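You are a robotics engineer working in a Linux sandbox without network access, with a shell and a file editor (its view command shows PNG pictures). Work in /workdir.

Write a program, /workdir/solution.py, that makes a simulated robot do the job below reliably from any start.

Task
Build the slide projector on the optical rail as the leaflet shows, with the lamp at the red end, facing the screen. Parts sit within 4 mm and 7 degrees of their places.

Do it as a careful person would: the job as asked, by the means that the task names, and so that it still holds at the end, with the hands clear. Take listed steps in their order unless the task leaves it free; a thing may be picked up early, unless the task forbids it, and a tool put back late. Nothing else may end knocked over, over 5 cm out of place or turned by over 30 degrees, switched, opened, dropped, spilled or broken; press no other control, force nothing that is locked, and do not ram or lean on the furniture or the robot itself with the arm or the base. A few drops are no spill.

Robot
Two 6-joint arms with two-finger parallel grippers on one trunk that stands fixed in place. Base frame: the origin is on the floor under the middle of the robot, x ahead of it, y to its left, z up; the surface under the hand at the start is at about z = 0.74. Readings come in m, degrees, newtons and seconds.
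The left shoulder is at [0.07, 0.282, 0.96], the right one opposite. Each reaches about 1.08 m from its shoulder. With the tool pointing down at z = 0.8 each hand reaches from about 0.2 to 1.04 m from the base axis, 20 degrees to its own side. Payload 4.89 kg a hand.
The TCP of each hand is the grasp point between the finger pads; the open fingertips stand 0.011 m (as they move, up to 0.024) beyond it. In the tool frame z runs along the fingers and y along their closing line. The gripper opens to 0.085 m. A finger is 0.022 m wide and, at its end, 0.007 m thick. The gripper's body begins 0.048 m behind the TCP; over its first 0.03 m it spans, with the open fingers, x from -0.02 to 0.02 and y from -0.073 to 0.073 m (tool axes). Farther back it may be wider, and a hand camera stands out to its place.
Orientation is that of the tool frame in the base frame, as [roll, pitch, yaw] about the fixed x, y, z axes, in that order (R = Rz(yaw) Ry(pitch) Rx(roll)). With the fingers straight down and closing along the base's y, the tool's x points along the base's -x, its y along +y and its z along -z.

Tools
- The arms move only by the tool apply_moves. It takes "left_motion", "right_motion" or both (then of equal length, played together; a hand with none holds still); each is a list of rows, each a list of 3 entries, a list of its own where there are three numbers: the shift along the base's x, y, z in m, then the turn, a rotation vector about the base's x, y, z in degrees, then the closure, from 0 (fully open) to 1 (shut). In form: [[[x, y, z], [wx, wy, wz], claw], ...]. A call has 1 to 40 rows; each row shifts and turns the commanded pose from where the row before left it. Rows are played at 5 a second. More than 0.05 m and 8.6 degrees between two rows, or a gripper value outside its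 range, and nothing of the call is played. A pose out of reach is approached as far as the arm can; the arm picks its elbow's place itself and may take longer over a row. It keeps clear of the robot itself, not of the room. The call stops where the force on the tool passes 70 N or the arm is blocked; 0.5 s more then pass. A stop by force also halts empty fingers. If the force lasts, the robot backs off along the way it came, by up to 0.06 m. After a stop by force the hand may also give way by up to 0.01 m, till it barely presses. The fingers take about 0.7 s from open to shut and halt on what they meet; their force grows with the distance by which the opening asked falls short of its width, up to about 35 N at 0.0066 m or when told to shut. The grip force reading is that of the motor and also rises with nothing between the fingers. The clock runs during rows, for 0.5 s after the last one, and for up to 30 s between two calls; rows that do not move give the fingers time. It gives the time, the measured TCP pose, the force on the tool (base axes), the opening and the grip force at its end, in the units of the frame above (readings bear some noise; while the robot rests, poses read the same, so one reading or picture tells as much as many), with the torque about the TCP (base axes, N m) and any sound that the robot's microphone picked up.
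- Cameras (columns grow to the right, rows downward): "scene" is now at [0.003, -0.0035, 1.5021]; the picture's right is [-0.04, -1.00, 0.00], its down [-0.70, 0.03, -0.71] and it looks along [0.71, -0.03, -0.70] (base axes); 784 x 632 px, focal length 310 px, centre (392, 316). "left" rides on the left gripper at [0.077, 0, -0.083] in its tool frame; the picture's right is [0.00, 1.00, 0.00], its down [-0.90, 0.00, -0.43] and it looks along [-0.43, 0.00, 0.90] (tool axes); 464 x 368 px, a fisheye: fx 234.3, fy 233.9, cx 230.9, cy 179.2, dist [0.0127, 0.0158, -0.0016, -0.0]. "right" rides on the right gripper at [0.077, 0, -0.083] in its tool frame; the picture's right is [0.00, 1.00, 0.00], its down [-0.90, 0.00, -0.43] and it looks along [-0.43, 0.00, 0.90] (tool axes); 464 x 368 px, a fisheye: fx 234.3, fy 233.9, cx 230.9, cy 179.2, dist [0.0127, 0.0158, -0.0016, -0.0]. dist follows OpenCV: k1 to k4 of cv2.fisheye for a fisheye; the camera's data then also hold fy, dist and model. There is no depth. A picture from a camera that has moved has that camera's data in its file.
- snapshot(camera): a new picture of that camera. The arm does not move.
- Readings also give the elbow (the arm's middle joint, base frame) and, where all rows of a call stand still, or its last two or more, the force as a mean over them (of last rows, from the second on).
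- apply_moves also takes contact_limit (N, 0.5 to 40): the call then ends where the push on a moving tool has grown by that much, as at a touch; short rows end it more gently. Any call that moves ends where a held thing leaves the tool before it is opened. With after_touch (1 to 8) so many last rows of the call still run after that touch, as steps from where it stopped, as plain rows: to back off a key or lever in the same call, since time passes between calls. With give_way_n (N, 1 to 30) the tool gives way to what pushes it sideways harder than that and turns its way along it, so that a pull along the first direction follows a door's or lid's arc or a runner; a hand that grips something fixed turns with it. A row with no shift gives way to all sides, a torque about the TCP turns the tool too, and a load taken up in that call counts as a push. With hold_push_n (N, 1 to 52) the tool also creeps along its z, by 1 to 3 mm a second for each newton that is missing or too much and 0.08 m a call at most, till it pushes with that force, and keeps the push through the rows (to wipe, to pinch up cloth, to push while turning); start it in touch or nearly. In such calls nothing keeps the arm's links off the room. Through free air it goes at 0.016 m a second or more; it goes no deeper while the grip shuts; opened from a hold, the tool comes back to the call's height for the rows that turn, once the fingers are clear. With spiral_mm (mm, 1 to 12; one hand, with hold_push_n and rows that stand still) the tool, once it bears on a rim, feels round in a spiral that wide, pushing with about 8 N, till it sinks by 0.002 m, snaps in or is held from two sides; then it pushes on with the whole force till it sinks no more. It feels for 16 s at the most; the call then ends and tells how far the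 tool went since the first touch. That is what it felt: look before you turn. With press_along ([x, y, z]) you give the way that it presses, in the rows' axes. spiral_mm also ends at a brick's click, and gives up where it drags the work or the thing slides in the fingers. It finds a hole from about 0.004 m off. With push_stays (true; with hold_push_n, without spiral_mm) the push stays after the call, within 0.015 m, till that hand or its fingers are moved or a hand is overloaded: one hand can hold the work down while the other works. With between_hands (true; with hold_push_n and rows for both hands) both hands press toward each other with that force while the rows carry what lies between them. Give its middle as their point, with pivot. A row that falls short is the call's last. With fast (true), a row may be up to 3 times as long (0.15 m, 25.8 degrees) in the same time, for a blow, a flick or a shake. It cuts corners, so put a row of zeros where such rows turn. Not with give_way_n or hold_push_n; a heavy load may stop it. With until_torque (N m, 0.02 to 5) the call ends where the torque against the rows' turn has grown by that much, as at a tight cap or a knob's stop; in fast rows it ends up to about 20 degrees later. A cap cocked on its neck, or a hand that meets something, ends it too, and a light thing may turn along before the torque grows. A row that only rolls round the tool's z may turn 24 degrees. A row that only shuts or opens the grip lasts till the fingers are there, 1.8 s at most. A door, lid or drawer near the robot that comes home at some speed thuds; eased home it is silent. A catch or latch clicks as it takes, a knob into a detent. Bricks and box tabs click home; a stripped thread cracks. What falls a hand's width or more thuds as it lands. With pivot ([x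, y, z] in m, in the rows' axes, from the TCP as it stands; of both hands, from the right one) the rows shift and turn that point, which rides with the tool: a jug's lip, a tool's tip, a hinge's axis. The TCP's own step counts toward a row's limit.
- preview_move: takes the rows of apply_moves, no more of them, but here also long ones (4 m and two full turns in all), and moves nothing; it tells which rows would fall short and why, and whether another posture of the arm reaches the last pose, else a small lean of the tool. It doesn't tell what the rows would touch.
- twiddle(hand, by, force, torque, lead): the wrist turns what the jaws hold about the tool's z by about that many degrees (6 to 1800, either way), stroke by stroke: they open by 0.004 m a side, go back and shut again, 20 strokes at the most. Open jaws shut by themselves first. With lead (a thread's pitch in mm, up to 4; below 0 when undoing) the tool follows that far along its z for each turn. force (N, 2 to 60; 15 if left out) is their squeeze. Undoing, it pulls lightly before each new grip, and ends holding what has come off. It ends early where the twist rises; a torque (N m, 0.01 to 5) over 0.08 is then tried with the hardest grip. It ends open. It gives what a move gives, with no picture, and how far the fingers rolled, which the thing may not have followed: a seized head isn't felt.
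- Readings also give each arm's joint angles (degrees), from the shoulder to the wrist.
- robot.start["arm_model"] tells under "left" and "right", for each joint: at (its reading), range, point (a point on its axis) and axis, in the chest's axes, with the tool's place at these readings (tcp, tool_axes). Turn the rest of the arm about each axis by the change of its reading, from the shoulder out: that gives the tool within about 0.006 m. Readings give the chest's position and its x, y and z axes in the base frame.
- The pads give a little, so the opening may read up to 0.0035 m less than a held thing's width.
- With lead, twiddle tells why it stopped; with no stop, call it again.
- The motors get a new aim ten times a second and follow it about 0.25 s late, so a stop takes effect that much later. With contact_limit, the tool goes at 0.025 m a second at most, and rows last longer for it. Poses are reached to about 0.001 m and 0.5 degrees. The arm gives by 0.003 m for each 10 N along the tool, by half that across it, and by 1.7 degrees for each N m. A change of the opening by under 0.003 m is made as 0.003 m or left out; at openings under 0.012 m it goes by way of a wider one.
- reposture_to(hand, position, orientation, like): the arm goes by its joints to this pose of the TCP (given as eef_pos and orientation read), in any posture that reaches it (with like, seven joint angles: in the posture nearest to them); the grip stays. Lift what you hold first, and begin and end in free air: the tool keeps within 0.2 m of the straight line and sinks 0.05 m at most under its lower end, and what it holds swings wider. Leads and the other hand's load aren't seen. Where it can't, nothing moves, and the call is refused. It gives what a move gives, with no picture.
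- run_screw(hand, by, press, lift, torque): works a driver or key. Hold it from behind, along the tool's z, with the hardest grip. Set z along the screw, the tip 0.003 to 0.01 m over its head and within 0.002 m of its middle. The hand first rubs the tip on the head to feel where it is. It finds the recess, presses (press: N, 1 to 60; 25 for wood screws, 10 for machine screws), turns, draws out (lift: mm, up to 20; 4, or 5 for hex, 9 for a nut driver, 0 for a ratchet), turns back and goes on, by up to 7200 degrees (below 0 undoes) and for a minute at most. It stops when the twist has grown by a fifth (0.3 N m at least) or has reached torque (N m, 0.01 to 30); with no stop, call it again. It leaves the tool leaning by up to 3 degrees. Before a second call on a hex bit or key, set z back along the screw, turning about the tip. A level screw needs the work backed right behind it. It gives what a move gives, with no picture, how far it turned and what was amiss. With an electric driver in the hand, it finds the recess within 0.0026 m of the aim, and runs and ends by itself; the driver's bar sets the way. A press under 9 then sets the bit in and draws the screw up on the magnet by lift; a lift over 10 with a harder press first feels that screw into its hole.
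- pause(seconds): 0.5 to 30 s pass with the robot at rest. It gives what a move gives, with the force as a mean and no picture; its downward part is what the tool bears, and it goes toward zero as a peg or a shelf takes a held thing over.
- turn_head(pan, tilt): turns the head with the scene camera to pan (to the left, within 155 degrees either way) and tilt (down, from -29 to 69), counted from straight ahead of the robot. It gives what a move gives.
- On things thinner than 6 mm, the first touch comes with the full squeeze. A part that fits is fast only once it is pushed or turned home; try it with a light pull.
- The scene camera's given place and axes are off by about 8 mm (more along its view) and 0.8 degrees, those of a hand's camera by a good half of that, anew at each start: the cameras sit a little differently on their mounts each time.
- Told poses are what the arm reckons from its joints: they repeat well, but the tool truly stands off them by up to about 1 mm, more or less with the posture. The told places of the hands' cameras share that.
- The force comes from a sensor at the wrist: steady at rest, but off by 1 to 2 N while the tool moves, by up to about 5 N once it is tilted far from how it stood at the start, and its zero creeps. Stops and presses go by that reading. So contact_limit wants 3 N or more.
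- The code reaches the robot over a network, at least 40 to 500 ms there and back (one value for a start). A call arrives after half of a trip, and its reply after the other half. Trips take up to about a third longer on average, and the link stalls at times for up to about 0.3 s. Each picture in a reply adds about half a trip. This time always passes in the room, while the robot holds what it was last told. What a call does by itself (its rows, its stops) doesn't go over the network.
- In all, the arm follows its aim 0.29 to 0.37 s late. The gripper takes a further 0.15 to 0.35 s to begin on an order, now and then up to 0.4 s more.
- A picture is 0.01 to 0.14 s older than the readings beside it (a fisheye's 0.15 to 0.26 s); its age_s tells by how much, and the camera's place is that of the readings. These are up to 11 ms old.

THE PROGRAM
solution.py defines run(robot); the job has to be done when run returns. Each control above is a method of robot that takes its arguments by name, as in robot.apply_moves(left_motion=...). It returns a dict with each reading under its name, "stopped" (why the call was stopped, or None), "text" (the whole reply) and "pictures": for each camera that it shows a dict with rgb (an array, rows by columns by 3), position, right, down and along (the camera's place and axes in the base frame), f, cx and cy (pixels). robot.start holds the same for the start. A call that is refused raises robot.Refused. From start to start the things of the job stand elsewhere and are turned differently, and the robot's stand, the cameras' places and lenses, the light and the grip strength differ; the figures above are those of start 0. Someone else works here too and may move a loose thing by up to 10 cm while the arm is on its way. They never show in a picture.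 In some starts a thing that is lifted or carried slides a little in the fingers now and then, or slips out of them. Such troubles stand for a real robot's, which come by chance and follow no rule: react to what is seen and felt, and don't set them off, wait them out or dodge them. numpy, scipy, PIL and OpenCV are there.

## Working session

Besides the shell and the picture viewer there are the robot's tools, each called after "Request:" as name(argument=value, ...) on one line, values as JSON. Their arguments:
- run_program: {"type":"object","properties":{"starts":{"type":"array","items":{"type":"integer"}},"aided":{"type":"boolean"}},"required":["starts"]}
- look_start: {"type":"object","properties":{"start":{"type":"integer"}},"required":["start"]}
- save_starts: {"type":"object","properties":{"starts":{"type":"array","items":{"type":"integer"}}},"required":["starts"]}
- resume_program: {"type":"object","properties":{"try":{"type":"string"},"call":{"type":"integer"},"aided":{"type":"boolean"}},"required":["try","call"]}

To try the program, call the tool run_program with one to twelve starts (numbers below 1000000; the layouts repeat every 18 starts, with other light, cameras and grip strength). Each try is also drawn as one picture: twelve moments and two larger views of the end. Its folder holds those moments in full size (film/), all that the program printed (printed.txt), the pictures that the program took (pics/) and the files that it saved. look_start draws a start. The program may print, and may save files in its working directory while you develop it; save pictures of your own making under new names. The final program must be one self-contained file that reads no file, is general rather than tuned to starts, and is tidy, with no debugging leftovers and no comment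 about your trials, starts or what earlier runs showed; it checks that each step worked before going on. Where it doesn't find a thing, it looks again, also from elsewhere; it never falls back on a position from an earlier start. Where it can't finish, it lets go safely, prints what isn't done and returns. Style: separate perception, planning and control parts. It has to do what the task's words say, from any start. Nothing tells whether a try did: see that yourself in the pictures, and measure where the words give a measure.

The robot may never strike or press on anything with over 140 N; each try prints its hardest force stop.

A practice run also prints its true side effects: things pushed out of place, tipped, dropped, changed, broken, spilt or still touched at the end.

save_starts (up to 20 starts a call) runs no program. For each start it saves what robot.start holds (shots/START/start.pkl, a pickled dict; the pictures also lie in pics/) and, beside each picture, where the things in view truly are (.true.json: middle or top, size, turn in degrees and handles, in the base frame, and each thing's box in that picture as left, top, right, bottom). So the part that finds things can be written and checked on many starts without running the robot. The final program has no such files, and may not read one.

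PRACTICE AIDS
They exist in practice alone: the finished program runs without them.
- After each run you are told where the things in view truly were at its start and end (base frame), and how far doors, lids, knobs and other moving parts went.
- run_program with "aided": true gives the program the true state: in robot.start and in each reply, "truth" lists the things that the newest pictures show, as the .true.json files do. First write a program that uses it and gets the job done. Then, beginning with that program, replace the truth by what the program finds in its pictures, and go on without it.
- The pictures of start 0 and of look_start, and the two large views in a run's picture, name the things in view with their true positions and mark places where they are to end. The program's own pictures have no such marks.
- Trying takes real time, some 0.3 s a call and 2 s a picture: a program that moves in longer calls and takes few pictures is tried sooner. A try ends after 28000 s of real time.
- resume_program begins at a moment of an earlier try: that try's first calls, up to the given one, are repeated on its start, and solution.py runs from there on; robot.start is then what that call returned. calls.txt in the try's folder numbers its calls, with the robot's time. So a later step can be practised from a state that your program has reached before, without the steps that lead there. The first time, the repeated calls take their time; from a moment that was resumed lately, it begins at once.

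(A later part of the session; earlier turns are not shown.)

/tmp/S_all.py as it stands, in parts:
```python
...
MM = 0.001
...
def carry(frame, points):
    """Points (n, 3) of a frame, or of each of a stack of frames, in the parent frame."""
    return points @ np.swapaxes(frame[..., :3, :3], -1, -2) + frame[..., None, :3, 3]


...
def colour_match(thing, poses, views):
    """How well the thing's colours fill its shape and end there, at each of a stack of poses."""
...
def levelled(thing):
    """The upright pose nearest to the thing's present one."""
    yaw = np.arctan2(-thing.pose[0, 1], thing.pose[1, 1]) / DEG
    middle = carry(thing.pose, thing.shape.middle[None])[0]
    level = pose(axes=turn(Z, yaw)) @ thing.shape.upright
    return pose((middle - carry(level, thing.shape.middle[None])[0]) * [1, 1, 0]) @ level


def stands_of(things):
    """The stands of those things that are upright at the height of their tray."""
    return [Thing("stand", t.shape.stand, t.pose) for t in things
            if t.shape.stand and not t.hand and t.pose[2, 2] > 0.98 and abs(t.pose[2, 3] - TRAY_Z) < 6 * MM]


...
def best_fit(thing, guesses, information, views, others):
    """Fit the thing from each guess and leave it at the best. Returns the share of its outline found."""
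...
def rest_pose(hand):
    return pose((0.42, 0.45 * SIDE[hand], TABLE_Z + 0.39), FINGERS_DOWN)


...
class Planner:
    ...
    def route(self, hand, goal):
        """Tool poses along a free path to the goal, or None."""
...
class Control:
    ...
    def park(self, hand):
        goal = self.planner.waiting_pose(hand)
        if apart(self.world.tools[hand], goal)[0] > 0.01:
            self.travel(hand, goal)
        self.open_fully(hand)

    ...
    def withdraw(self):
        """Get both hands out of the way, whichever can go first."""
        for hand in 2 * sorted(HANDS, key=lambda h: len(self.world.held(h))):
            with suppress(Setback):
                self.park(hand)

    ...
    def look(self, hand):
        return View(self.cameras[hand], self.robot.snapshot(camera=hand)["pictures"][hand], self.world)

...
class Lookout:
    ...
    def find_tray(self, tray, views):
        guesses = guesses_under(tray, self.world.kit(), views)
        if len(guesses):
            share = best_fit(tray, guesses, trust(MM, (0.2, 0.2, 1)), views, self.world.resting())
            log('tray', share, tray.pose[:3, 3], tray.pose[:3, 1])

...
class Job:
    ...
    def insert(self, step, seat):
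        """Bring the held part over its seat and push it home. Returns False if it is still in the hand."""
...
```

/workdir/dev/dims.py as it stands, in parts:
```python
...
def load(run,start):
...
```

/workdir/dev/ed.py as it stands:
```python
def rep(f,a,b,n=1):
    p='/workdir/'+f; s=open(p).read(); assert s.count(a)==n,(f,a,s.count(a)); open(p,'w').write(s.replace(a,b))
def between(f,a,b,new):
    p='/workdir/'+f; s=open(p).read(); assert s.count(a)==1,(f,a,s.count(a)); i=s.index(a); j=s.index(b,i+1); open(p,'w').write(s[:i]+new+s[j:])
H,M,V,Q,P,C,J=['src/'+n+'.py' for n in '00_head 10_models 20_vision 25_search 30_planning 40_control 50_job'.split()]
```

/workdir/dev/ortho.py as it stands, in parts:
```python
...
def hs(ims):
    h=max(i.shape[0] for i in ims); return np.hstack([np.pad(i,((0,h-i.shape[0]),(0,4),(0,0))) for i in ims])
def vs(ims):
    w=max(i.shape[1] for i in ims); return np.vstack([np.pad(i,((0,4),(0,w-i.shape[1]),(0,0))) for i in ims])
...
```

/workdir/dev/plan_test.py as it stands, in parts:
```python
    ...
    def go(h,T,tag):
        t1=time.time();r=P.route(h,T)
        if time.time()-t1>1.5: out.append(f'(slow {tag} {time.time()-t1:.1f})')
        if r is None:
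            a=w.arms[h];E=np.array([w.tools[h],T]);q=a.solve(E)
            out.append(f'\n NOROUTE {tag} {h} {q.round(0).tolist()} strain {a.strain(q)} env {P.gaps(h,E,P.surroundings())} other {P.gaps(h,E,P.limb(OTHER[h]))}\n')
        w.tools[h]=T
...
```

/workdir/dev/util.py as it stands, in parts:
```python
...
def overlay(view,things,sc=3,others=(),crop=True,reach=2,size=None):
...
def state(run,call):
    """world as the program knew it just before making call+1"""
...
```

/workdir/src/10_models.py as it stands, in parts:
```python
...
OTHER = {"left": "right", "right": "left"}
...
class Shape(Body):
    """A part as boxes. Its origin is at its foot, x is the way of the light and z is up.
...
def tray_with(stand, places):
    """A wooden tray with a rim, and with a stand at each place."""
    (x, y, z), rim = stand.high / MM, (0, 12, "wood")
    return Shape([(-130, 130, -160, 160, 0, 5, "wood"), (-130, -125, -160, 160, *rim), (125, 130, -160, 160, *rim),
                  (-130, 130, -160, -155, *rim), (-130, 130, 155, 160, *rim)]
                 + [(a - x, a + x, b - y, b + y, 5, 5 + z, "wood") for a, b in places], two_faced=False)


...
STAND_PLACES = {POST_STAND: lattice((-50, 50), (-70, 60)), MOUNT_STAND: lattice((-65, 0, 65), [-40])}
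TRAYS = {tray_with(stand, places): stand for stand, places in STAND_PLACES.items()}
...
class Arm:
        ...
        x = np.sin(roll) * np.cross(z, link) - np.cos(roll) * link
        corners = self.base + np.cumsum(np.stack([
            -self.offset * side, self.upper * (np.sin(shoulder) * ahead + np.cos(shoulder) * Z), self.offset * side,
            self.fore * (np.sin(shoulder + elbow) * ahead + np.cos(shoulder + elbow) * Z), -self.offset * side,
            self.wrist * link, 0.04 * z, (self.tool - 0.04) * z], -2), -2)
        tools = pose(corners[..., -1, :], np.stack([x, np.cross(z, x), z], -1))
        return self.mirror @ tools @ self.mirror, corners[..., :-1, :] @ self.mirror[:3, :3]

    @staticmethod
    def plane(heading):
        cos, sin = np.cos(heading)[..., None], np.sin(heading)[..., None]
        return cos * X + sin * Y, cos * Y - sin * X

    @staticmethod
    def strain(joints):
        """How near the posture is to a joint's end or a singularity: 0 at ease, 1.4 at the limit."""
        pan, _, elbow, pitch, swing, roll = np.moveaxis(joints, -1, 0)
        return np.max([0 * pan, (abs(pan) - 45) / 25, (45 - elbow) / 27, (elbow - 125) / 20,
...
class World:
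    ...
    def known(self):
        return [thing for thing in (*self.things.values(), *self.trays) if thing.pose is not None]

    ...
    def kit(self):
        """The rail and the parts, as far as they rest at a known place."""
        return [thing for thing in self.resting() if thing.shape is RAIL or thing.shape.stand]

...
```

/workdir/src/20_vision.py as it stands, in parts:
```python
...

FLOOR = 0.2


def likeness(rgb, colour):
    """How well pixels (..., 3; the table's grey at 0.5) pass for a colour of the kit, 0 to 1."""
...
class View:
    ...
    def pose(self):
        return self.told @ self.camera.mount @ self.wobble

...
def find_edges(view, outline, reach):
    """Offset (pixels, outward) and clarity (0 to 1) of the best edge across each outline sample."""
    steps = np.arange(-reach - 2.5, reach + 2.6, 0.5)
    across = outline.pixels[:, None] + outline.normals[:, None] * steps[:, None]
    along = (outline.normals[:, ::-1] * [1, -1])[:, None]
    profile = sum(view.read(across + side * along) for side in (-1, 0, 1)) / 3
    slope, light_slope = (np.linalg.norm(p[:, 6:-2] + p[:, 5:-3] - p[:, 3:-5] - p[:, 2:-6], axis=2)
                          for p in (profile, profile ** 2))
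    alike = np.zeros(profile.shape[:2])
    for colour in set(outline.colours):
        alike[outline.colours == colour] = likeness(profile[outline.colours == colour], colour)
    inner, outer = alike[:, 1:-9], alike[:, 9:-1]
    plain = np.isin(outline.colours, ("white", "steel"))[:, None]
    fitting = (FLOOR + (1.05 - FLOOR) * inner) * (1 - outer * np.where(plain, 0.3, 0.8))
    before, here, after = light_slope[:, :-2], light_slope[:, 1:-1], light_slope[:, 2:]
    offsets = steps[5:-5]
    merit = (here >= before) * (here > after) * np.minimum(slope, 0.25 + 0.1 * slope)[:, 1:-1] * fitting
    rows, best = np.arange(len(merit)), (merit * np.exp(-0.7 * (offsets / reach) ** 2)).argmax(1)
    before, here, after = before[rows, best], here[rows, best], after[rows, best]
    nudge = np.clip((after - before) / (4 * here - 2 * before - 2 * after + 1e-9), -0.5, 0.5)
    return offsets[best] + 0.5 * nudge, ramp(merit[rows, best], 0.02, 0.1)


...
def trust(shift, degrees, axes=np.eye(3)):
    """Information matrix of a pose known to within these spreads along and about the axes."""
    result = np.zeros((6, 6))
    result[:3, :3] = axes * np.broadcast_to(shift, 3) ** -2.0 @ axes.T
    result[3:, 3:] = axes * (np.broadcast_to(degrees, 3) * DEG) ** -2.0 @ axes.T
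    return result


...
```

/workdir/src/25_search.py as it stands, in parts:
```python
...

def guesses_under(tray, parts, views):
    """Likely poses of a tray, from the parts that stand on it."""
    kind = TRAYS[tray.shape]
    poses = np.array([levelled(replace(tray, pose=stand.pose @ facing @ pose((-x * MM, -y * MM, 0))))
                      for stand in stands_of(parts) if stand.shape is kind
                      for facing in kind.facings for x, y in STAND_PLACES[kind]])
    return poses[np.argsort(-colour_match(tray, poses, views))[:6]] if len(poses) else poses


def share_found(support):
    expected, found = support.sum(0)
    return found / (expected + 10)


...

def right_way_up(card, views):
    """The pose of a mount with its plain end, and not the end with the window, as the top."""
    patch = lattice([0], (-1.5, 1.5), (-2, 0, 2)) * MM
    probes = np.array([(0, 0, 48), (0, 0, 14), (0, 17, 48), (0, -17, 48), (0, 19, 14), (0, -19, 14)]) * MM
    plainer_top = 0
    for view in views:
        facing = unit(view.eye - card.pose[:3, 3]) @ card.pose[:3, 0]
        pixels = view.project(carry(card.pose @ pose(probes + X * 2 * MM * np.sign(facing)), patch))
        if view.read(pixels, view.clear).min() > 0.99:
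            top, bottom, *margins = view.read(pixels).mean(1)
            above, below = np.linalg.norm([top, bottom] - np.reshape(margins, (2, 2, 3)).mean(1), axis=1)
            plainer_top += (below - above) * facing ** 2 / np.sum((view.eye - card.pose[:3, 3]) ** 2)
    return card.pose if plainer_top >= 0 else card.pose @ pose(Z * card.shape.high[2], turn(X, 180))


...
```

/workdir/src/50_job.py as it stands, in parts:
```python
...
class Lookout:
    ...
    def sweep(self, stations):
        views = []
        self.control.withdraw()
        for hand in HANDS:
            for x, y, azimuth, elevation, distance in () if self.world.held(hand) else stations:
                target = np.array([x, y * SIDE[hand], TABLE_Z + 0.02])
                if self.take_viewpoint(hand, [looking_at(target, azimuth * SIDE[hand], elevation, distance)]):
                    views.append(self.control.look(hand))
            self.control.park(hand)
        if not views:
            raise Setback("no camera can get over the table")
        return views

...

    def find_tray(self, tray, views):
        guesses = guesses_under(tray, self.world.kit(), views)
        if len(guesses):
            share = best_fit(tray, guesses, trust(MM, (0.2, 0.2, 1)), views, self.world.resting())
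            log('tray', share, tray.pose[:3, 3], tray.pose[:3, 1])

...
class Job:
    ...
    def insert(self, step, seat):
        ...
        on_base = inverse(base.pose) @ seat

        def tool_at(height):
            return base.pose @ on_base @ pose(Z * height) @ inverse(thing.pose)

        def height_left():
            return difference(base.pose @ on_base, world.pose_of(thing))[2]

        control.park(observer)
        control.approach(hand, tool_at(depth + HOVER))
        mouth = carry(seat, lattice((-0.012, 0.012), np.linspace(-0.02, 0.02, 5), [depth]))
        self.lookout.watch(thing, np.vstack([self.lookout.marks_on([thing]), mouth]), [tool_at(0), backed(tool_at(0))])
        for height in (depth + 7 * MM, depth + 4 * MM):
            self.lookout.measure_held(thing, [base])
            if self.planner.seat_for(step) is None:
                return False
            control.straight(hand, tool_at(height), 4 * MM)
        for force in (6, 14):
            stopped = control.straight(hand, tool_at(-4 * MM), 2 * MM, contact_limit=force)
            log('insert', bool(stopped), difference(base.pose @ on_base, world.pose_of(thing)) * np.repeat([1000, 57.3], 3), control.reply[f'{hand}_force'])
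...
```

```bash
cd /workdir; ls dev; cat dev/hook.py dev/util.py dev/ed.py dev/build.sh dev/sum.py
```

```text
at.py
base.py
build.sh
cols.py
dims.py
e1.py
e2.py
e3.py
ed.py
held.py
hook.py
kin0.py
mont.py
ortho.py
par.sh
plan_test.py
search_test.py
sum.py
util.py
why.py


# ---- development recorder
import pickle as _pk, time as _tm, traceback as _tb
np.set_printoptions(precision=4, suppress=True, linewidth=170)
class _Rec:
    def __init__(s, robot):
        s._r = robot; s.start = robot.start; s.Refused = robot.Refused; s.log = [('start', {}, robot.start)]
    def __getattr__(s, name):
        def call(**kw):
            _state()
            r = _maybe_drop(s._r, name, kw) or getattr(s._r, name)(**kw); s.log.append((name, kw, r))
            if r.get('stopped') or 'reach' in r['text'] or 'sound' in r['text'].lower():
                log('   ', name, 'stopped:', [l for l in r['text'].split('\n') if not l.startswith(('left', 'right', 'chest', 'head', 'time'))])
            return r
        return call
_NAMES = {'rail': 'optical rail', 'lamp': 'projector lamp', 'first holder': 'slot holder', 'second holder': 'slot holder', 'screen': 'projection screen', 'colour filter': 'colour filter', 'arrow slide': 'arrow slide', 'lens': 'mounted lens'}
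_LOG = []
def log(*a): _LOG.append(f'#{len(REC.log) - 1} ' + ' '.join(str(x) for x in a))
def check(world, thing, tag):
    for n, kw, r in REC.log[::-1][:40]:
        if n == 'snapshot':
            T = [t for t in r.get('truth', []) if t['name'] == _NAMES.get(thing.name)]
            if T:
                t = min(T, key=lambda t: np.linalg.norm(world.middle_of(thing) - t['centre'])); P = world.pose_of(thing)
                return log('      err', tag, thing.name, ((world.middle_of(thing) - t['centre']) * 1000).round(1), 'yaw', round(np.degrees(np.arctan2(P[1, 0], P[0, 0])), 1), t['yaw'], 'tilt', round(np.degrees(np.arccos(min(1, P[2, 2]))), 1), t['tilt'])
_ST = []
_init = Job.__init__
def _new(s, robot):
    global JOB
    _init(s, robot); JOB = s
Job.__init__ = _new
def _state():
    w = JOB.world
    _ST.append(dict(things={n: (t.pose, t.hand, t.width) for n, t in w.things.items()}, trays=[t.pose for t in w.trays], bench=w.bench, tools=dict(w.tools), open=dict(w.openings), cams={h: (c.mount, list(c.greys)) for h, c in JOB.control.cameras.items()}))
_run = run
def run(robot):
    global REC
    REC = rec = _Rec(robot); t = _tm.process_time()
    try: _run(rec)
    except Exception: print(_tb.format_exc())
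    finally:
        print('calls', len(rec.log), 'pics', sum(l[0] == 'snapshot' for l in rec.log), 'cpu', round(_tm.process_time() - t), 'time', [l[2]['time'] for l in rec.log if 'time' in l[2]][-1])
        open('log.txt', 'w').write('\n'.join(_LOG) + '\n')
        _state(); _pk.dump(_ST, open('states.pkl', 'wb'))
        _pk.dump(rec.log, open('rec.pkl', 'wb'))

_DROPS = []
def _maybe_drop(robot, name, kw):
    if not DROP or name != 'apply_moves' or len(_DROPS) >= 4: return None
    h = 'left' if 'left_motion' in kw else 'right'; rows = kw[h + '_motion']; held = JOB.world.held(h); rng = np.random.default_rng()
    if not held or len(rows) < 7 or rng.uniform() > DROP * len(rows) or _DROPS.count(held[0].name) >= 1: return None
    k = rng.integers(1, len(rows) - 3); c = float(max(0, 1 - (held[0].width + .014) / .085)); _DROPS.append(held[0].name)
    z = [[0, 0, 0], [0, 0, 0]]
    robot.apply_moves(**{**kw, h + '_motion': (rows[:k] + [r[:2] + [c] for r in rows[k:k + 3]] + [z + [c]] * 3)[:40]})
    r = robot.apply_moves(**{h + '_motion': [z + [1.0]] * 4}); log('INJECT', held[0].name, r[h + '_eef_pos'], r[h + '_opening'])
    r = dict(r); r['stopped'] = f'({h} hand): the held thing left the tool' if r[h + '_opening'] < .001 else 'injected'
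    return r
import sys,glob,pickle,json,time,types,numpy as np,cv2
sys.path.insert(0,'/workdir/dev')
np.set_printoptions(precision=4,suppress=True,linewidth=170)
S=types.ModuleType('S'); sys.modules['S']=S
_src=''.join(open(f).read() for f in sorted(glob.glob('/workdir/src/*.py')))
open('/tmp/S_all.py','w').write(_src)
exec(compile(_src,'/tmp/S_all.py','exec'),S.__dict__)
from S import *
from ortho import hs,vs
def toolpose(r,h): return pose(r[h+'_eef_pos'],Rotation.from_euler('xyz',r[h+'_orientation'],degrees=True).as_matrix())
def overlay(view,things,sc=3,others=(),crop=True,reach=2,size=None):
    scene=sum((t.shape.solids.at(view.pose_of(t)) for t in {*things,*others}),view.robot_solids)
    O=[outline_of(t.shape,view.pose_of(t),view,scene) for t in things]
    O=[o for o in O if len(o.gain)]
    H,W=view.rgb.shape[:2]; lo=np.array([0,0]);hi=np.array([W,H])
    if crop and O:
        P=np.concatenate([o.pixels for o in O]); lo=np.maximum(P.min(0)-30,0).astype(int); hi=np.minimum(P.max(0)+30,hi).astype(int)
    if size: sc=size/max(hi-lo)
    im=cv2.resize((np.clip(view.rgb[lo[1]:hi[1],lo[0]:hi[0],::-1],0,1)**.8*255).astype(np.uint8),None,fx=sc,fy=sc,interpolation=cv2.INTER_CUBIC)
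    for o in O:
        off,cl=find_edges(view,o,reach)
        for p,f,c in zip(o.pixels,off,cl):
            q=((p-lo+.5)*sc-.5)*16
            cv2.circle(im,(int(q[0]),int(q[1])),16,(0,255,0) if c>.3 and abs(f)<.6 else (0,255,255) if c>.3 and abs(f)<1.2 else (255,0,255),-1,cv2.LINE_AA,4)
    return im[::-1,::-1].copy()
NAMES={'optical rail':'rail','projector lamp':'lamp','slot holder':'first holder','projection screen':'screen','colour filter':'colour filter','arrow slide':'arrow slide','mounted lens':'lens'}
def truth_world(s):
    st=pickle.load(open(f'/workdir/shots/{s}/start.pkl','rb')); w=World(st)
    for t in json.load(open(f'/workdir/shots/{s}/pics/000_scene.true.json'))['things']:
        if t['name'] in NAMES:
            th=w.things[NAMES[t['name']]]
            if th.pose is not None: th=w.things['second holder']
            R=turn(Z,t['yaw'])
            if t['tilt']>45:
                R=turn(Z,t['yaw']+180)@np.array([[0,0,-1],[0,-1,0],[-1,0,0.]]) if t['foot_top_z'][1]<.805 else R@turn(X,90)@turn(Z,10)
            th.pose=pose(np.array(t['centre'])-R@th.shape.middle,R)
    T=w.things
    w.trays[0].pose=T['screen'].pose@pose((.05,.07,-.005)); w.trays[1].pose=T['colour filter'].pose@pose((0,.04,-.005))
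    w.mark_bench(); return w,st

def load_views(run):
    L=pickle.load(open(f'/workdir/runs/{run}/rec.pkl','rb')); w=World(L[0][2]); cams={h:Camera() for h in HANDS}; V=[]
    for k,(n,kw,r) in enumerate(L[1:]):
        if n=='snapshot': v=View(cams[kw['camera']],r['pictures'][kw['camera']],w); v.call=k+1; v.hand=kw['camera']; v.truth=r.get('truth'); V.append(v)
        elif 'left_eef_pos' in r: w.note(r)
    return w,V
def show(v): return (np.clip(v.rgb[::-1,::-1,::-1],0,1)*255).astype(np.uint8)
def classes(v):
    im=np.full(v.rgb.shape,.45)
    for c,col in dict(white=(1,1,1),black=(0,0,0),red=(0,0,1),blue=(1,0,0),green=(0,1,0),yellow=(0,1,1)).items():
        v.votes(np.zeros((1,1,3)),c); a=v.maps[c][...,:1]; im=im*(1-a)+a*col
    im=im*v.clear[...,None]+(1-v.clear[...,None])*(.3,.1,.3)
    return (im[::-1,::-1]*255).astype(np.uint8)
def grid(ims,n): return vs([hs(ims[i:i+n]) for i in range(0,len(ims),n)])
class Stop(BaseException): pass
class Fake:
    class Refused(Exception): pass
    def __init__(s,run,upto): s.L=pickle.load(open(f'/workdir/runs/{run}/rec.pkl','rb')); s.start=s.L[0][2]; s.k=0; s.upto=min(upto,len(s.L)-1)
    def __getattr__(s,n):
        def call(**kw):
            if s.k>=s.upto: raise Stop
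            s.k+=1
            if s.L[s.k][0]!=n: print('diverged at',s.k); raise Stop
            return s.L[s.k][2]
        return call
S.log=lambda *a:None; S.check=lambda *a:None
def state(run,call):
    """world as the program knew it just before making call+1"""
    L=pickle.load(open(f'/workdir/runs/{run}/rec.pkl','rb')); ST=pickle.load(open(f'/workdir/runs/{run}/states.pkl','rb'))
    f=Fake(run,10**9); f.k=call; j=Job(f); w=j.world; d=ST[min(call,len(ST)-1)]
    for n,(p,h,wd) in d['things'].items(): t=w.things[n]; t.pose,t.hand,t.width=p,h,wd
    for t,p in zip(w.trays,d.get('trays') or [t.pose for t in truth_world(int(run.split('start')[1])%18)[0].trays]): t.pose=p
    w.bench=d['bench']; w.tools=d['tools']; w.openings=d['open']
    for h in HANDS: j.control.cameras[h].mount,g=d['cams'][h]; j.control.cameras[h].greys=list(np.reshape(g,(-1,3)))
    return j
def rep(f,a,b,n=1):
    p='/workdir/'+f; s=open(p).read(); assert s.count(a)==n,(f,a,s.count(a)); open(p,'w').write(s.replace(a,b))
def between(f,a,b,new):
    p='/workdir/'+f; s=open(p).read(); assert s.count(a)==1,(f,a,s.count(a)); i=s.index(a); j=s.index(b,i+1); open(p,'w').write(s[:i]+new+s[j:])
H,M,V,Q,P,C,J=['src/'+n+'.py' for n in '00_head 10_models 20_vision 25_search 30_planning 40_control 50_job'.split()]
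#!/bin/sh
cd /workdir; (cat src/*.py dev/hook.py; echo "DROP = ${1:-0}") > solution.py; python3 -c "import ast;ast.parse(open('solution.py').read())"
import sys,glob,re
for d in sorted(glob.glob(f'/workdir/runs/{sys.argv[1]}*'),key=lambda d:int(d.split('start')[1])):
    L=open(d+'/log.txt').read().split('\n'); print('--',d.split('/')[-1])
    for l in L:
        m=re.search(r'err (inspect|held|seated) .*?\[(.*?)\]',l)
        big=m and max(abs(float(x)) for x in m.group(2).split())>2.3
        c=re.search(r'confirm .*\] ([\d.]+) \[',l)
        if 'SETBACK' in l or 'INJECT' in l or big or ('stopped:' in l and 'as was asked' not in l): print('  ',re.sub(r' +',' ',l)[:150])
```

```bash
cd /workdir; ls runs | tail -30; python3 -c "
import json
for t in json.load(open('shots/0/pics/000_scene.true.json'))['things']: print(t)
"; cat dev/at.py dev/why.py dev/plan_test.py
```

```text
008_start47
008_start48
008_start52
008_start53
009_start9
010_start0
010_start2
010_start9
011_start1
011_start2
011_start3
011_start9
012_start20
012_start22
012_start23
012_start24
012_start25
012_start26
012_start28
012_start30
012_start31
012_start35
013_start0
013_start11
013_start12
013_start14
013_start15
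013_start16
013_start17
013_start8
{'name': 'optical rail', 'centre': [0.855, 0.003, 0.766], 'size': [0.32, 0.07, 0.052], 'yaw': -8.0, 'tilt': 0, 'foot_top_z': [0.74, 0.792], 'box': [365, 268, 394, 335]}
{'name': 'projector lamp', 'centre': [0.973, 0.327, 0.771], 'size': [0.052, 0.06, 0.102], 'yaw': -141.0, 'tilt': 90, 'foot_top_z': [0.745, 0.797], 'box': [285, 272, 305, 294]}
{'name': 'slot holder', 'centre': [0.763, 0.266, 0.793], 'size': [0.012, 0.06, 0.096], 'yaw': -90.0, 'tilt': 0, 'foot_top_z': [0.745, 0.841], 'box': [295, 296, 306, 320]}
{'name': 'slot holder', 'centre': [0.894, 0.366, 0.793], 'size': [0.012, 0.06, 0.096], 'yaw': -90.0, 'tilt': 0, 'foot_top_z': [0.745, 0.841], 'box': [274, 274, 284, 296]}
{'name': 'projection screen', 'centre': [0.764, 0.366, 0.807], 'size': [0.012, 0.08, 0.124], 'yaw': -90.0, 'tilt': 0, 'foot_top_z': [0.745, 0.869], 'box': [261, 294, 276, 322]}
{'name': 'colour filter', 'centre': [0.769, -0.302, 0.776], 'size': [0.004, 0.05, 0.062], 'yaw': -94.0, 'tilt': 0, 'foot_top_z': [0.745, 0.807], 'box': [468, 296, 474, 316]}
{'name': 'arrow slide', 'centre': [0.765, -0.367, 0.776], 'size': [0.004, 0.05, 0.062], 'yaw': -94.0, 'tilt': 0, 'foot_top_z': [0.745, 0.807], 'box': [486, 296, 493, 316]}
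{'name': 'mounted lens', 'centre': [0.774, -0.238, 0.776], 'size': [0.004, 0.05, 0.062], 'yaw': -94.0, 'tilt': 0, 'foot_top_z': [0.745, 0.807], 'box': [449, 296, 454, 316]}
{'name': 'optics post tray', 'centre': [0.834, 0.316, 0.753], 'size': [0.26, 0.31, 0.027], 'yaw': -90.0, 'tilt': 0, 'foot_top_z': [0.74, 0.767], 'box': [245, 281, 334, 345]}
{'name': 'optics mount tray', 'centre': [0.809, -0.305, 0.751], 'size': [0.26, 0.31, 0.023], 'yaw': -94.0, 'tilt': 0, 'foot_top_z': [0.74, 0.763], 'box': [428, 279, 515, 340]}
{'name': 'black player clock key', 'centre': [0.605, 0.71, 0.786], 'handles': [[0.605, 0.71, 0.792]], 'moves': 'slides', 'axis': [0.0, 0.0, -1.0], 'now': -0.0, 'shut_open': [0.0, 0.003], 'box': [132, 353, 152, 365]}
{'name': 'clock reset key', 'centre': [0.55, 0.71, 0.783], 'handles': [[0.55, 0.71, 0.787]], 'moves': 'slides', 'axis': [0.0, 0.0, -1.0], 'now': -0.0, 'shut_open': [0.0, 0.003], 'box': [127, 371, 137, 379]}
from util import *
# at.py run name call [n views] [state call]
def at(run,name,call,n=3,sc=None,size=330,margin=None):
    L=pickle.load(open(f'/workdir/runs/{run}/rec.pkl','rb')); ks=[k for k in range(call+1) if L[k][0]=='snapshot'][-n:]
    w=state(run,call if sc is None else sc).world; V=[state(run,k-1).control.look(L[k][1]['camera']) for k in ks]
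    return w,V
if __name__=='__main__':
    rows=[]
    for a in sys.argv[1:]:
        a=a.split(','); w,V=at(a[0],a[1],*map(int,a[2:]))
        rows.append(hs([overlay(v,[w.things[a[1]]],others=w.known(),size=330) for v in V]))
    cv2.imwrite('/workdir/v/a.png',vs(rows))
from util import *
def why(run,call,name):
    j=state(run,call); w=j.world; P=j.planner; step=[s for s in STEPS if s.part==name][0]; th=w.things[name]; G=grips_on(th.shape)
    print(run,call,name,w.middle_of(th),'axes',w.pose_of(th)[:3,:3].T.round(2).tolist())
    for sl in (EASY,TIGHT):
        starts={h:P.usable(h,G,[P.source(th)],200,sl) for h in HANDS} if not th.hand else {th.hand:P.present_grip(th)}
        ends={h:sum((P.usable(h,G,[s],120,sl) for s in P.seats(step)),G[:0]) for h in HANDS}
        for n,D in (('start',starts),('end',ends)):
            for h in D: print('  ',n,h,len(D[h]),list(Counter((round(g.width*1000),*np.round(g.tool[:3,2],1).tolist()) for g in D[h]).keys())[:7])
        t=time.time(); r=P.best_grip(step,[],sl); print('  ->',r and (r[0],r[1].width,r[1].tool[:3,2],r[1].cost),round(time.time()-t,1))
        if r: break
if __name__=='__main__':
    for a in sys.argv[1:]: a=a.split(','); why(a[0],int(a[2]),a[1])
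from util import *
def desc(g): 
    z=g.tool[:3,2]; return f"w{g.width*1000:.0f} z{np.round(z,1)} c{g.cost:.1f}".replace('  ',' ').replace('. ','')
t=time.time();print([len(grips_on(s.shape)) for s in STEPS],time.time()-t)
for s in eval(sys.argv[1]):
    w,st=truth_world(s); P=Planner(w)
    for h in HANDS:
        a=w.arms[h];q=a.solve(w.tools[h]); assert abs(a.forward(q)[0]-w.tools[h]).max()<1e-6 and abs(q-np.delete(st[h+'_joint angles'],2)).max()<1
        r=P.route(h,rest_pose(h)); assert r is not None; w.tools[h]=rest_pose(h)
    out=[];t0=time.time()
    def go(h,T,tag):
        t1=time.time();r=P.route(h,T)
        if time.time()-t1>1.5: out.append(f'(slow {tag} {time.time()-t1:.1f})')
        if r is None:
            a=w.arms[h];E=np.array([w.tools[h],T]);q=a.solve(E)
            out.append(f'\n NOROUTE {tag} {h} {q.round(0).tolist()} strain {a.strain(q)} env {P.gaps(h,E,P.surroundings())} other {P.gaps(h,E,P.limb(OTHER[h]))}\n')
        w.tools[h]=T
    for step in STEPS:
        th=w.things[step.part]; out.append('\n   '+step.part+':' if len(sys.argv)>2 else '|')
        for it in range(4):
            if th.hand:
                seat=P.seat_for(step)
                if seat is not None:
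                    h=th.hand;T=seat@inverse(th.pose); H=raised(T,step.depth*MM+HOVER)
                    go(h,H,'hover')
                    vp=P.viewpoints(OTHER[h],carry(H@th.pose,th.shape.points[::5]),[(H@CAMERA_ON_TOOL)[:3,3]],other_tools=[H,T,backed(T)])
                    if not len(vp): out.append('NOVIEW')
                    else: go(OTHER[h],vp[0],'view')
                    th.hand=None;th.pose=seat;w.tools[h]=backed(T);w.openings[h]=opening_for(th.width)
                    for k in (OTHER[h],h): go(k,rest_pose(k),'rest'); w.openings[k]=.085
                    break
            r=P.next_grip(step,[])
            if r is None: out.append('NOGRIP'); th.hand=None; th.pose=w.seat_of(step); break
            h,g=r; out.append(h[0].upper()+(' '+desc(g) if len(sys.argv)>2 else f'{g.width*1000:.0f}/{np.degrees(np.arccos(-g.tool[2,2])):.0f}/{g.cost:.1f}'))
            if th.hand:
                m=P.meeting(th,{th.hand:P.present_grip(th)[0],h:g})[1]; o=th.hand
                go(o,m@inverse(th.pose),'meet'); w.openings[h]=opening_for(g.width); go(h,backed(m@g.tool),'take'); w.tools[h]=m@g.tool
                w.tools[o]=backed(w.tools[o]); w.openings[o]=opening_for(th.width)
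                th.hand=h;th.pose=inverse(g.tool);th.width=w.openings[h]=g.width; go(o,rest_pose(o),'leave'); w.openings[o]=.085
            else:
                w.openings[h]=opening_for(g.width);go(h,backed(th.pose@g.tool),'pick'); w.tools[h]=raised(th.pose@g.tool,LIFT)
                th.hand=h;th.pose=inverse(g.tool);th.width=w.openings[h]=g.width
    print(s,' '.join(out),f'{time.time()-t0:.0f}s',flush=True)
```

```bash
cd /workdir; cat > /tmp/e.py <<'E'
import sys; sys.path.insert(0,'dev')
from ed import *
between(M,'def tray_with','def spots','''def tray_with(stand, places):
    """A wooden tray with a rim, and with a stand at each place."""
    x, y, z = stand.high / MM
    rim = [(-130, -125, -155, 155), (125, 130, -155, 155), (-130, 130, -155, -150), (-130, 130, 150, 155)]
    return Shape([(-130, 130, -155, 155, 0, 5, "wood")] + [(*side, 0, 12, "wood") for side in rim]
                 + [(a - x, a + x, b - y, b + y, 5, 5 + z, "wood") for a, b in places], two_faced=False)


''')
E
python3 /tmp/e.py
cat > dev/tray_test.py <<'E'
from util import *
from at import at
rows=[]
for run in sys.argv[1:]:
    L=pickle.load(open(f'/workdir/runs/{run}/rec.pkl','rb')); ks=[k for k in range(len(L)) if L[k][0]=='snapshot'][:10]
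    j=state(run,ks[-1]+40); w=j.world
    V=[]
    for k in ks:
        jj=state(run,k-1); jj.control.cameras=j.control.cameras; V.append(jj.control.look(L[k][1]['camera']))
    tr=[t for t in L[0][2]['truth'] if 'tray' in t['name']]
    for tray,t in zip(w.trays,tr):
        tray.pose=None
        t0=time.time(); j.lookout.find_tray(tray,V)
        if tray.pose is None: print(run,'none'); continue
        print(run,((tray.pose[:3,3]-[*t['centre'][:2],.74])*1000).round(1),round(np.degrees(np.arctan2(tray.pose[1,0],tray.pose[0,0])),1),t['yaw'],round(np.degrees(np.arccos(min(1,tray.pose[2,2]))),2),round(time.time()-t0,1))
    rows.append(hs([overlay(V[i],[w.trays[i//5]],others=w.known(),size=420) for i in (0,2,5,7)]))
cv2.imwrite('/workdir/v/a.png',vs(rows[:2]))
E
python3 dev/tray_test.py 013_start0 013_start11 013_start12 013_start14 013_start15 013_start16 013_start17 013_start8
```

```text
013_start0 [ 1.3  1.1 -1. ] -90.2 -90.0 0.49 1.2
013_start0 [ 1.2 -1.2 -2. ] -94.0 -94.0 0.41 1.0
013_start11 [ 0.9  0.7 -2.1] -93.3 -93.0 0.35 1.0
013_start11 [ 1.4 -1.7 -2.4] -89.4 -89.0 0.3 1.0
013_start14 [-0.1  0.6 -1.9] 90.8 -89.0 0.43 1.0
013_start14 [ 1.1 -1.2 -2. ] -89.1 -89.0 0.31 0.9
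013_start15 [  1.6 640.3  -1.7] -93.7 -91.0 0.32 1.0
013_start15 [   0.2 -638.3   -2.2] -91.3 -94.0 0.52 1.0
013_start16 [-0.9  1.7 -1.8] 86.8 -93.0 0.35 1.1
013_start16 [ 0.2  0.  -2.2] -90.1 -90.0 0.49 1.0
013_start17 [  3.5 643.2  -1.6] -89.3 -92.0 0.72 1.1
013_start8 [ 2.7  0.4 -0.4] -90.2 -90.0 0.5 1.3
013_start8 [ 1.4 -0.2 -2.2] -90.7 -91.0 0.5 1.1
```

View /workdir/v/a.png

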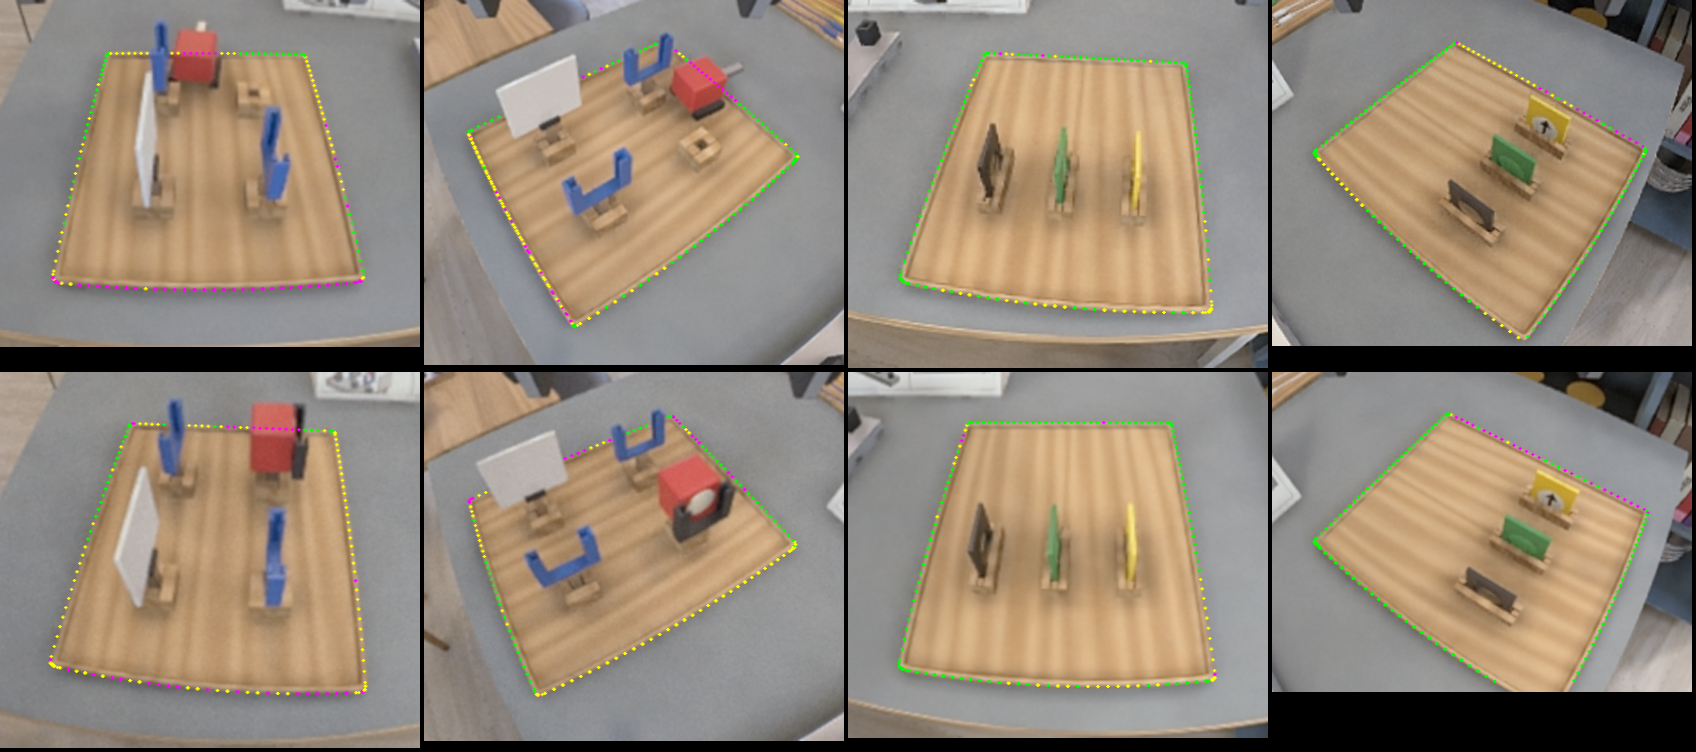

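```bash
cd /workdir; cat > /tmp/e.py <<'E'
import sys; sys.path.insert(0,'dev')
from ed import *
rep(M,'(*side, 0, 12, "wood")','(*side, 0, 11, "wood")')
between(Q,'def guesses_under','def share_found','')
rep(Q,'def right_way_up','''def tray_under(tray, parts, views):
    """The pose of a tray, from the parts that stand on it, or None if there are none."""
    kind = TRAYS[tray.shape]
    feet = np.array([stand.pose for stand in stands_of(parts) if stand.shape is kind])
    if not len(feet):
        return None
    places = np.pad(STAND_PLACES[kind] * MM, ((0, 0), (0, 1)))
    poses = np.array([levelled(replace(tray, pose=foot @ facing @ pose(-place)))
                      for foot in feet for facing in kind.facings for place in places])
    best_fit(tray, poses[np.argsort(-colour_match(tray, poses, views))[:6]], trust(MM, (0.2, 0.2, 1)), views, parts)
    return min((levelled(tray) @ facing for facing in kind.facings),
               key=lambda way: np.linalg.norm(carry(way, places) - feet[:, None, :3, 3], axis=2).min(1).sum())


def right_way_up''')
rep(J,'''            if tray.pose is None:
                self.find_tray(tray, views)
''','''            tray.pose = tray_under(tray, world.kit(), views) if tray.pose is None else levelled(tray)
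''')
between(J,'    def find_tray','    @staticmethod\n    def require','')
rep(V,'''FLOOR = 0.2


''','')
rep(V,'fitting = (FLOOR + (1.05 - FLOOR) * inner)','fitting = (0.2 + 0.85 * inner)')
E
python3 /tmp/e.py
sed -i 's/j.lookout.find_tray(tray,V)/tray.pose=tray_under(tray,w.kit(),V)/; s/tr=\[t for t in L\[0\]\[2\]\[.truth.\] if .tray. in t\[.name.\]\]/tr=[next(t for k in ks for t in L[k][2]["truth"] if n+" tray" in t["name"]) for n in ("post","mount")]/' dev/tray_test.py
python3 dev/tray_test.py 013_start0 013_start11 013_start12 013_start14 013_start15 013_start16 013_start17 013_start8
(python3 dev/plan_test.py "range(9)" > /tmp/p1.txt 2>&1 & python3 dev/plan_test.py "range(9,18)" > /tmp/p2.txt 2>&1; wait); cat /tmp/p1.txt /tmp/p2.txt
```

```text
013_start0 [1.3 0.9 0. ] -90.2 -90.0 0.0 1.1
013_start0 [ 1.2 -1.2 -0. ] -94.0 -94.0 0.0 0.9
013_start11 [0.9 0.5 0. ] -93.3 -93.0 0.0 1.0
013_start11 [ 1.4 -1.7  0. ] -89.4 -89.0 0.0 0.9
013_start12 [ 0.8  0.8 -0. ] -88.6 -89.0 0.0 1.1
013_start12 [1.8 0.1 0. ] -93.1 -93.0 0.0 1.1
013_start14 [0.1 0.5 0. ] -89.2 -89.0 0.0 1.1
013_start14 [ 1.2 -1.3  0. ] -89.1 -89.0 0.0 0.9
013_start15 [-0.7  1.1  0. ] -93.7 -94.0 0.0 1.0
013_start15 [1.2 0.7 0. ] -91.3 -91.0 0.0 1.0
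013_start16 [-0.8  1.6  0. ] -93.2 -93.0 0.0 1.1
013_start16 [0.2 0.1 0. ] -90.2 -90.0 0.0 0.9
013_start17 [0.6 0.1 0. ] -89.3 -89.0 0.0 1.1
013_start17 [ 1.  -0.1  0. ] -91.6 -92.0 0.0 1.0
013_start8 [2.7 0.3 0. ] -90.2 -90.0 0.0 1.2
013_start8 [1.4 0.1 0. ] -90.6 -91.0 0.0 1.0
[4946, 3350, 3350, 2904, 3200, 3200, 3200] 4.637818336486816
0 | L46/50/0.8 | L60/10/0.4 | L60/20/0.5 | L80/40/1.8 | R4/0/0.7 | R50/10/1.1 | R4/40/0.8 2s
1 | L46/60/1.4 | L60/10/0.4 | L60/30/0.6 | L80/40/1.7 | R4/0/0.7 | R50/10/1.0 | L4/30/0.7 2s
2 | L40/10/0.4 R46/80/0.2 L60/30/1.2 | L60/30/0.5 | L60/10/0.5 | L4/0/0.8 | L4/60/2.1 R50/120/0.3 L50/40/1.3 | R50/10/1.6 L50/90/0.3 R4/60/2.3 | L4/40/0.9 10s
3 | L40/10/0.3 | L60/10/0.5 | L60/10/2.8 R60/110/0.2 L60/30/1.6 | L4/20/1.8 R4/50/0.9 | R4/10/0.8 | R50/40/2.3 | R4/20/0.5 5s
4 | L46/20/0.5 | L60/10/0.4 | L60/10/0.4 | L4/0/0.8 | L50/40/2.5 | R50/30/1.4 | L4/40/0.9 2s
5 | L46/30/0.7 | L60/10/0.4 | L60/10/0.4 | L4/0/0.8 | R50/20/1.2 | R50/10/1.0 | R4/0/0.5 2s
6 | L46/0/0.3 | L60/10/0.3 | L60/10/0.3 | L80/30/1.2 | R4/0/0.7 | R4/0/0.5 | R4/10/0.5 2s
7 | L40/10/0.3 | L60/20/0.5 | L60/30/1.7 | L4/20/1.6 R4/50/0.9 | R4/10/0.7 | R50/40/1.6 | R4/20/0.6 3s
8 | L46/70/1.2 R46/10/0.3 | L60/10/0.4 | L60/20/2.2 | L80/50/2.6 | R4/10/0.7 | R50/10/1.1 | R4/10/0.4 3s
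[4946, 3350, 3350, 2904, 3200, 3200, 3200] 4.656445503234863
9 | L40/10/0.3 | L60/10/0.4 | L60/10/0.4 | L4/0/0.7 | R50/30/1.5 | R50/20/1.1 | R4/0/0.5 2s
10 | L52/40/0.9 | L60/10/0.3 | L60/10/0.4 | L80/40/1.2 | R4/10/0.7 | R50/30/1.3 | R4/30/0.7 2s
11 | L40/0/0.3 | L60/10/0.3 | L60/10/0.3 | L80/30/1.1 | R4/0/0.7 | R50/10/1.1 | R4/10/0.5 2s
12 | L46/70/0.9 R40/50/1.1 | L60/30/0.5 | L60/10/1.0 | L4/0/0.8 
 NOROUTE view right [[-27.0, -22.0, 109.0, 88.0, 90.0, -27.0], [48.0, 60.0, 65.0, 175.0, 141.0, 131.0]] strain [-0.      0.4522] env [0.03 0.03] other [0.03 0.03]
 | L50/40/2.6 | L4/50/2.5 | R4/30/0.6 4s
13 | L46/90/0.2 R40/0/0.3 | R60/10/0.3 | L60/30/0.6 | R80/40/1.2 | R4/0/0.7 | R4/20/0.7 | R4/10/0.5 
 NOROUTE rest left [[40.0, 58.0, 78.0, 204.0, 140.0, 112.0], [-27.0, -22.0, 109.0, 88.0, 90.0, -27.0]] strain [ 0.3826 -0.    ] env [0.0259 0.03  ] other [0.0284 0.03  ]
 5s
14 | L40/0/0.3 | L60/10/0.3 | L60/10/0.3 | L80/30/1.1 | R4/0/0.7 | R50/10/1.1 | R4/20/0.5 2s
15 | L40/0/0.3 | L60/10/0.3 | L60/10/0.3 | L80/30/1.1 | R4/0/0.7 | R50/10/1.1 | L4/20/0.6 2s
16 | L46/30/0.6 | L60/10/0.3 | L60/10/0.3 | L4/0/0.8 | R50/40/1.4 | R50/20/1.1 | R4/10/0.5 2s
17 | L52/90/0.4 R46/40/0.7 | L60/10/0.4 | L60/10/0.4 
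 NOROUTE view right [[-27.0, -22.0, 109.0, 88.0, 90.0, -27.0], [46.0, 49.0, 92.0, 191.0, 142.0, 99.0]] strain [-0.      0.4936] env [0.03 0.03] other [0.03 0.03]
 
 NOROUTE rest right [[46.0, 49.0, 92.0, 191.0, 142.0, 99.0], [-27.0, -22.0, 109.0, 88.0, 90.0, -27.0]] strain [ 0.4936 -0.    ] env [0.03 0.03] other [0.03 0.03]
 | L4/0/0.7 | R50/40/1.5 | R50/20/1.2 | R4/10/0.5 4s
```

```bash
cd /workdir; cat > /tmp/e.py <<'E'
import sys; sys.path.insert(0,'dev')
from ed import *
rep(J,'''        control.park(observer)
        control.park(hand)
        return True
''','''        control.withdraw()
        return True
''')
rep('dev/plan_test.py',"for k in (OTHER[h],h): go(k,rest_pose(k),'rest')","for k in ((OTHER[h],h) if P.route(OTHER[h],rest_pose(OTHER[h])) is not None else (h,OTHER[h])): go(k,rest_pose(k),'rest')")
rep('dev/plan_test.py',"else: go(OTHER[h],vp[0],'view')","else: go(OTHER[h],next((v for v in [*vp[:12:4],*vp[12::16]] if P.route(OTHER[h],v) is not None),vp[0]),'view')")
E
python3 /tmp/e.py; python3 dev/plan_test.py "[12,13,17]"; sh dev/build.sh 0.012
```

```text
[4946, 3350, 3350, 2904, 3200, 3200, 3200] 3.7785484790802
12 | L46/70/0.9 R40/50/1.1 | L60/30/0.5 | L60/10/1.0 | L4/0/0.8 | L50/40/2.6 | L4/50/2.5 | R4/30/0.6 4s
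13 | L46/90/0.2 R40/0/0.3 | R60/10/0.3 | L60/30/0.6 | R80/40/1.2 | R4/0/0.7 | R4/20/0.7 | R4/10/0.5 4s
17 | L52/90/0.4 R46/40/0.7 | L60/10/0.4 | L60/10/0.4 | L4/0/0.7 | R50/40/1.5 | R50/20/1.2 | R4/10/0.5 4s
```

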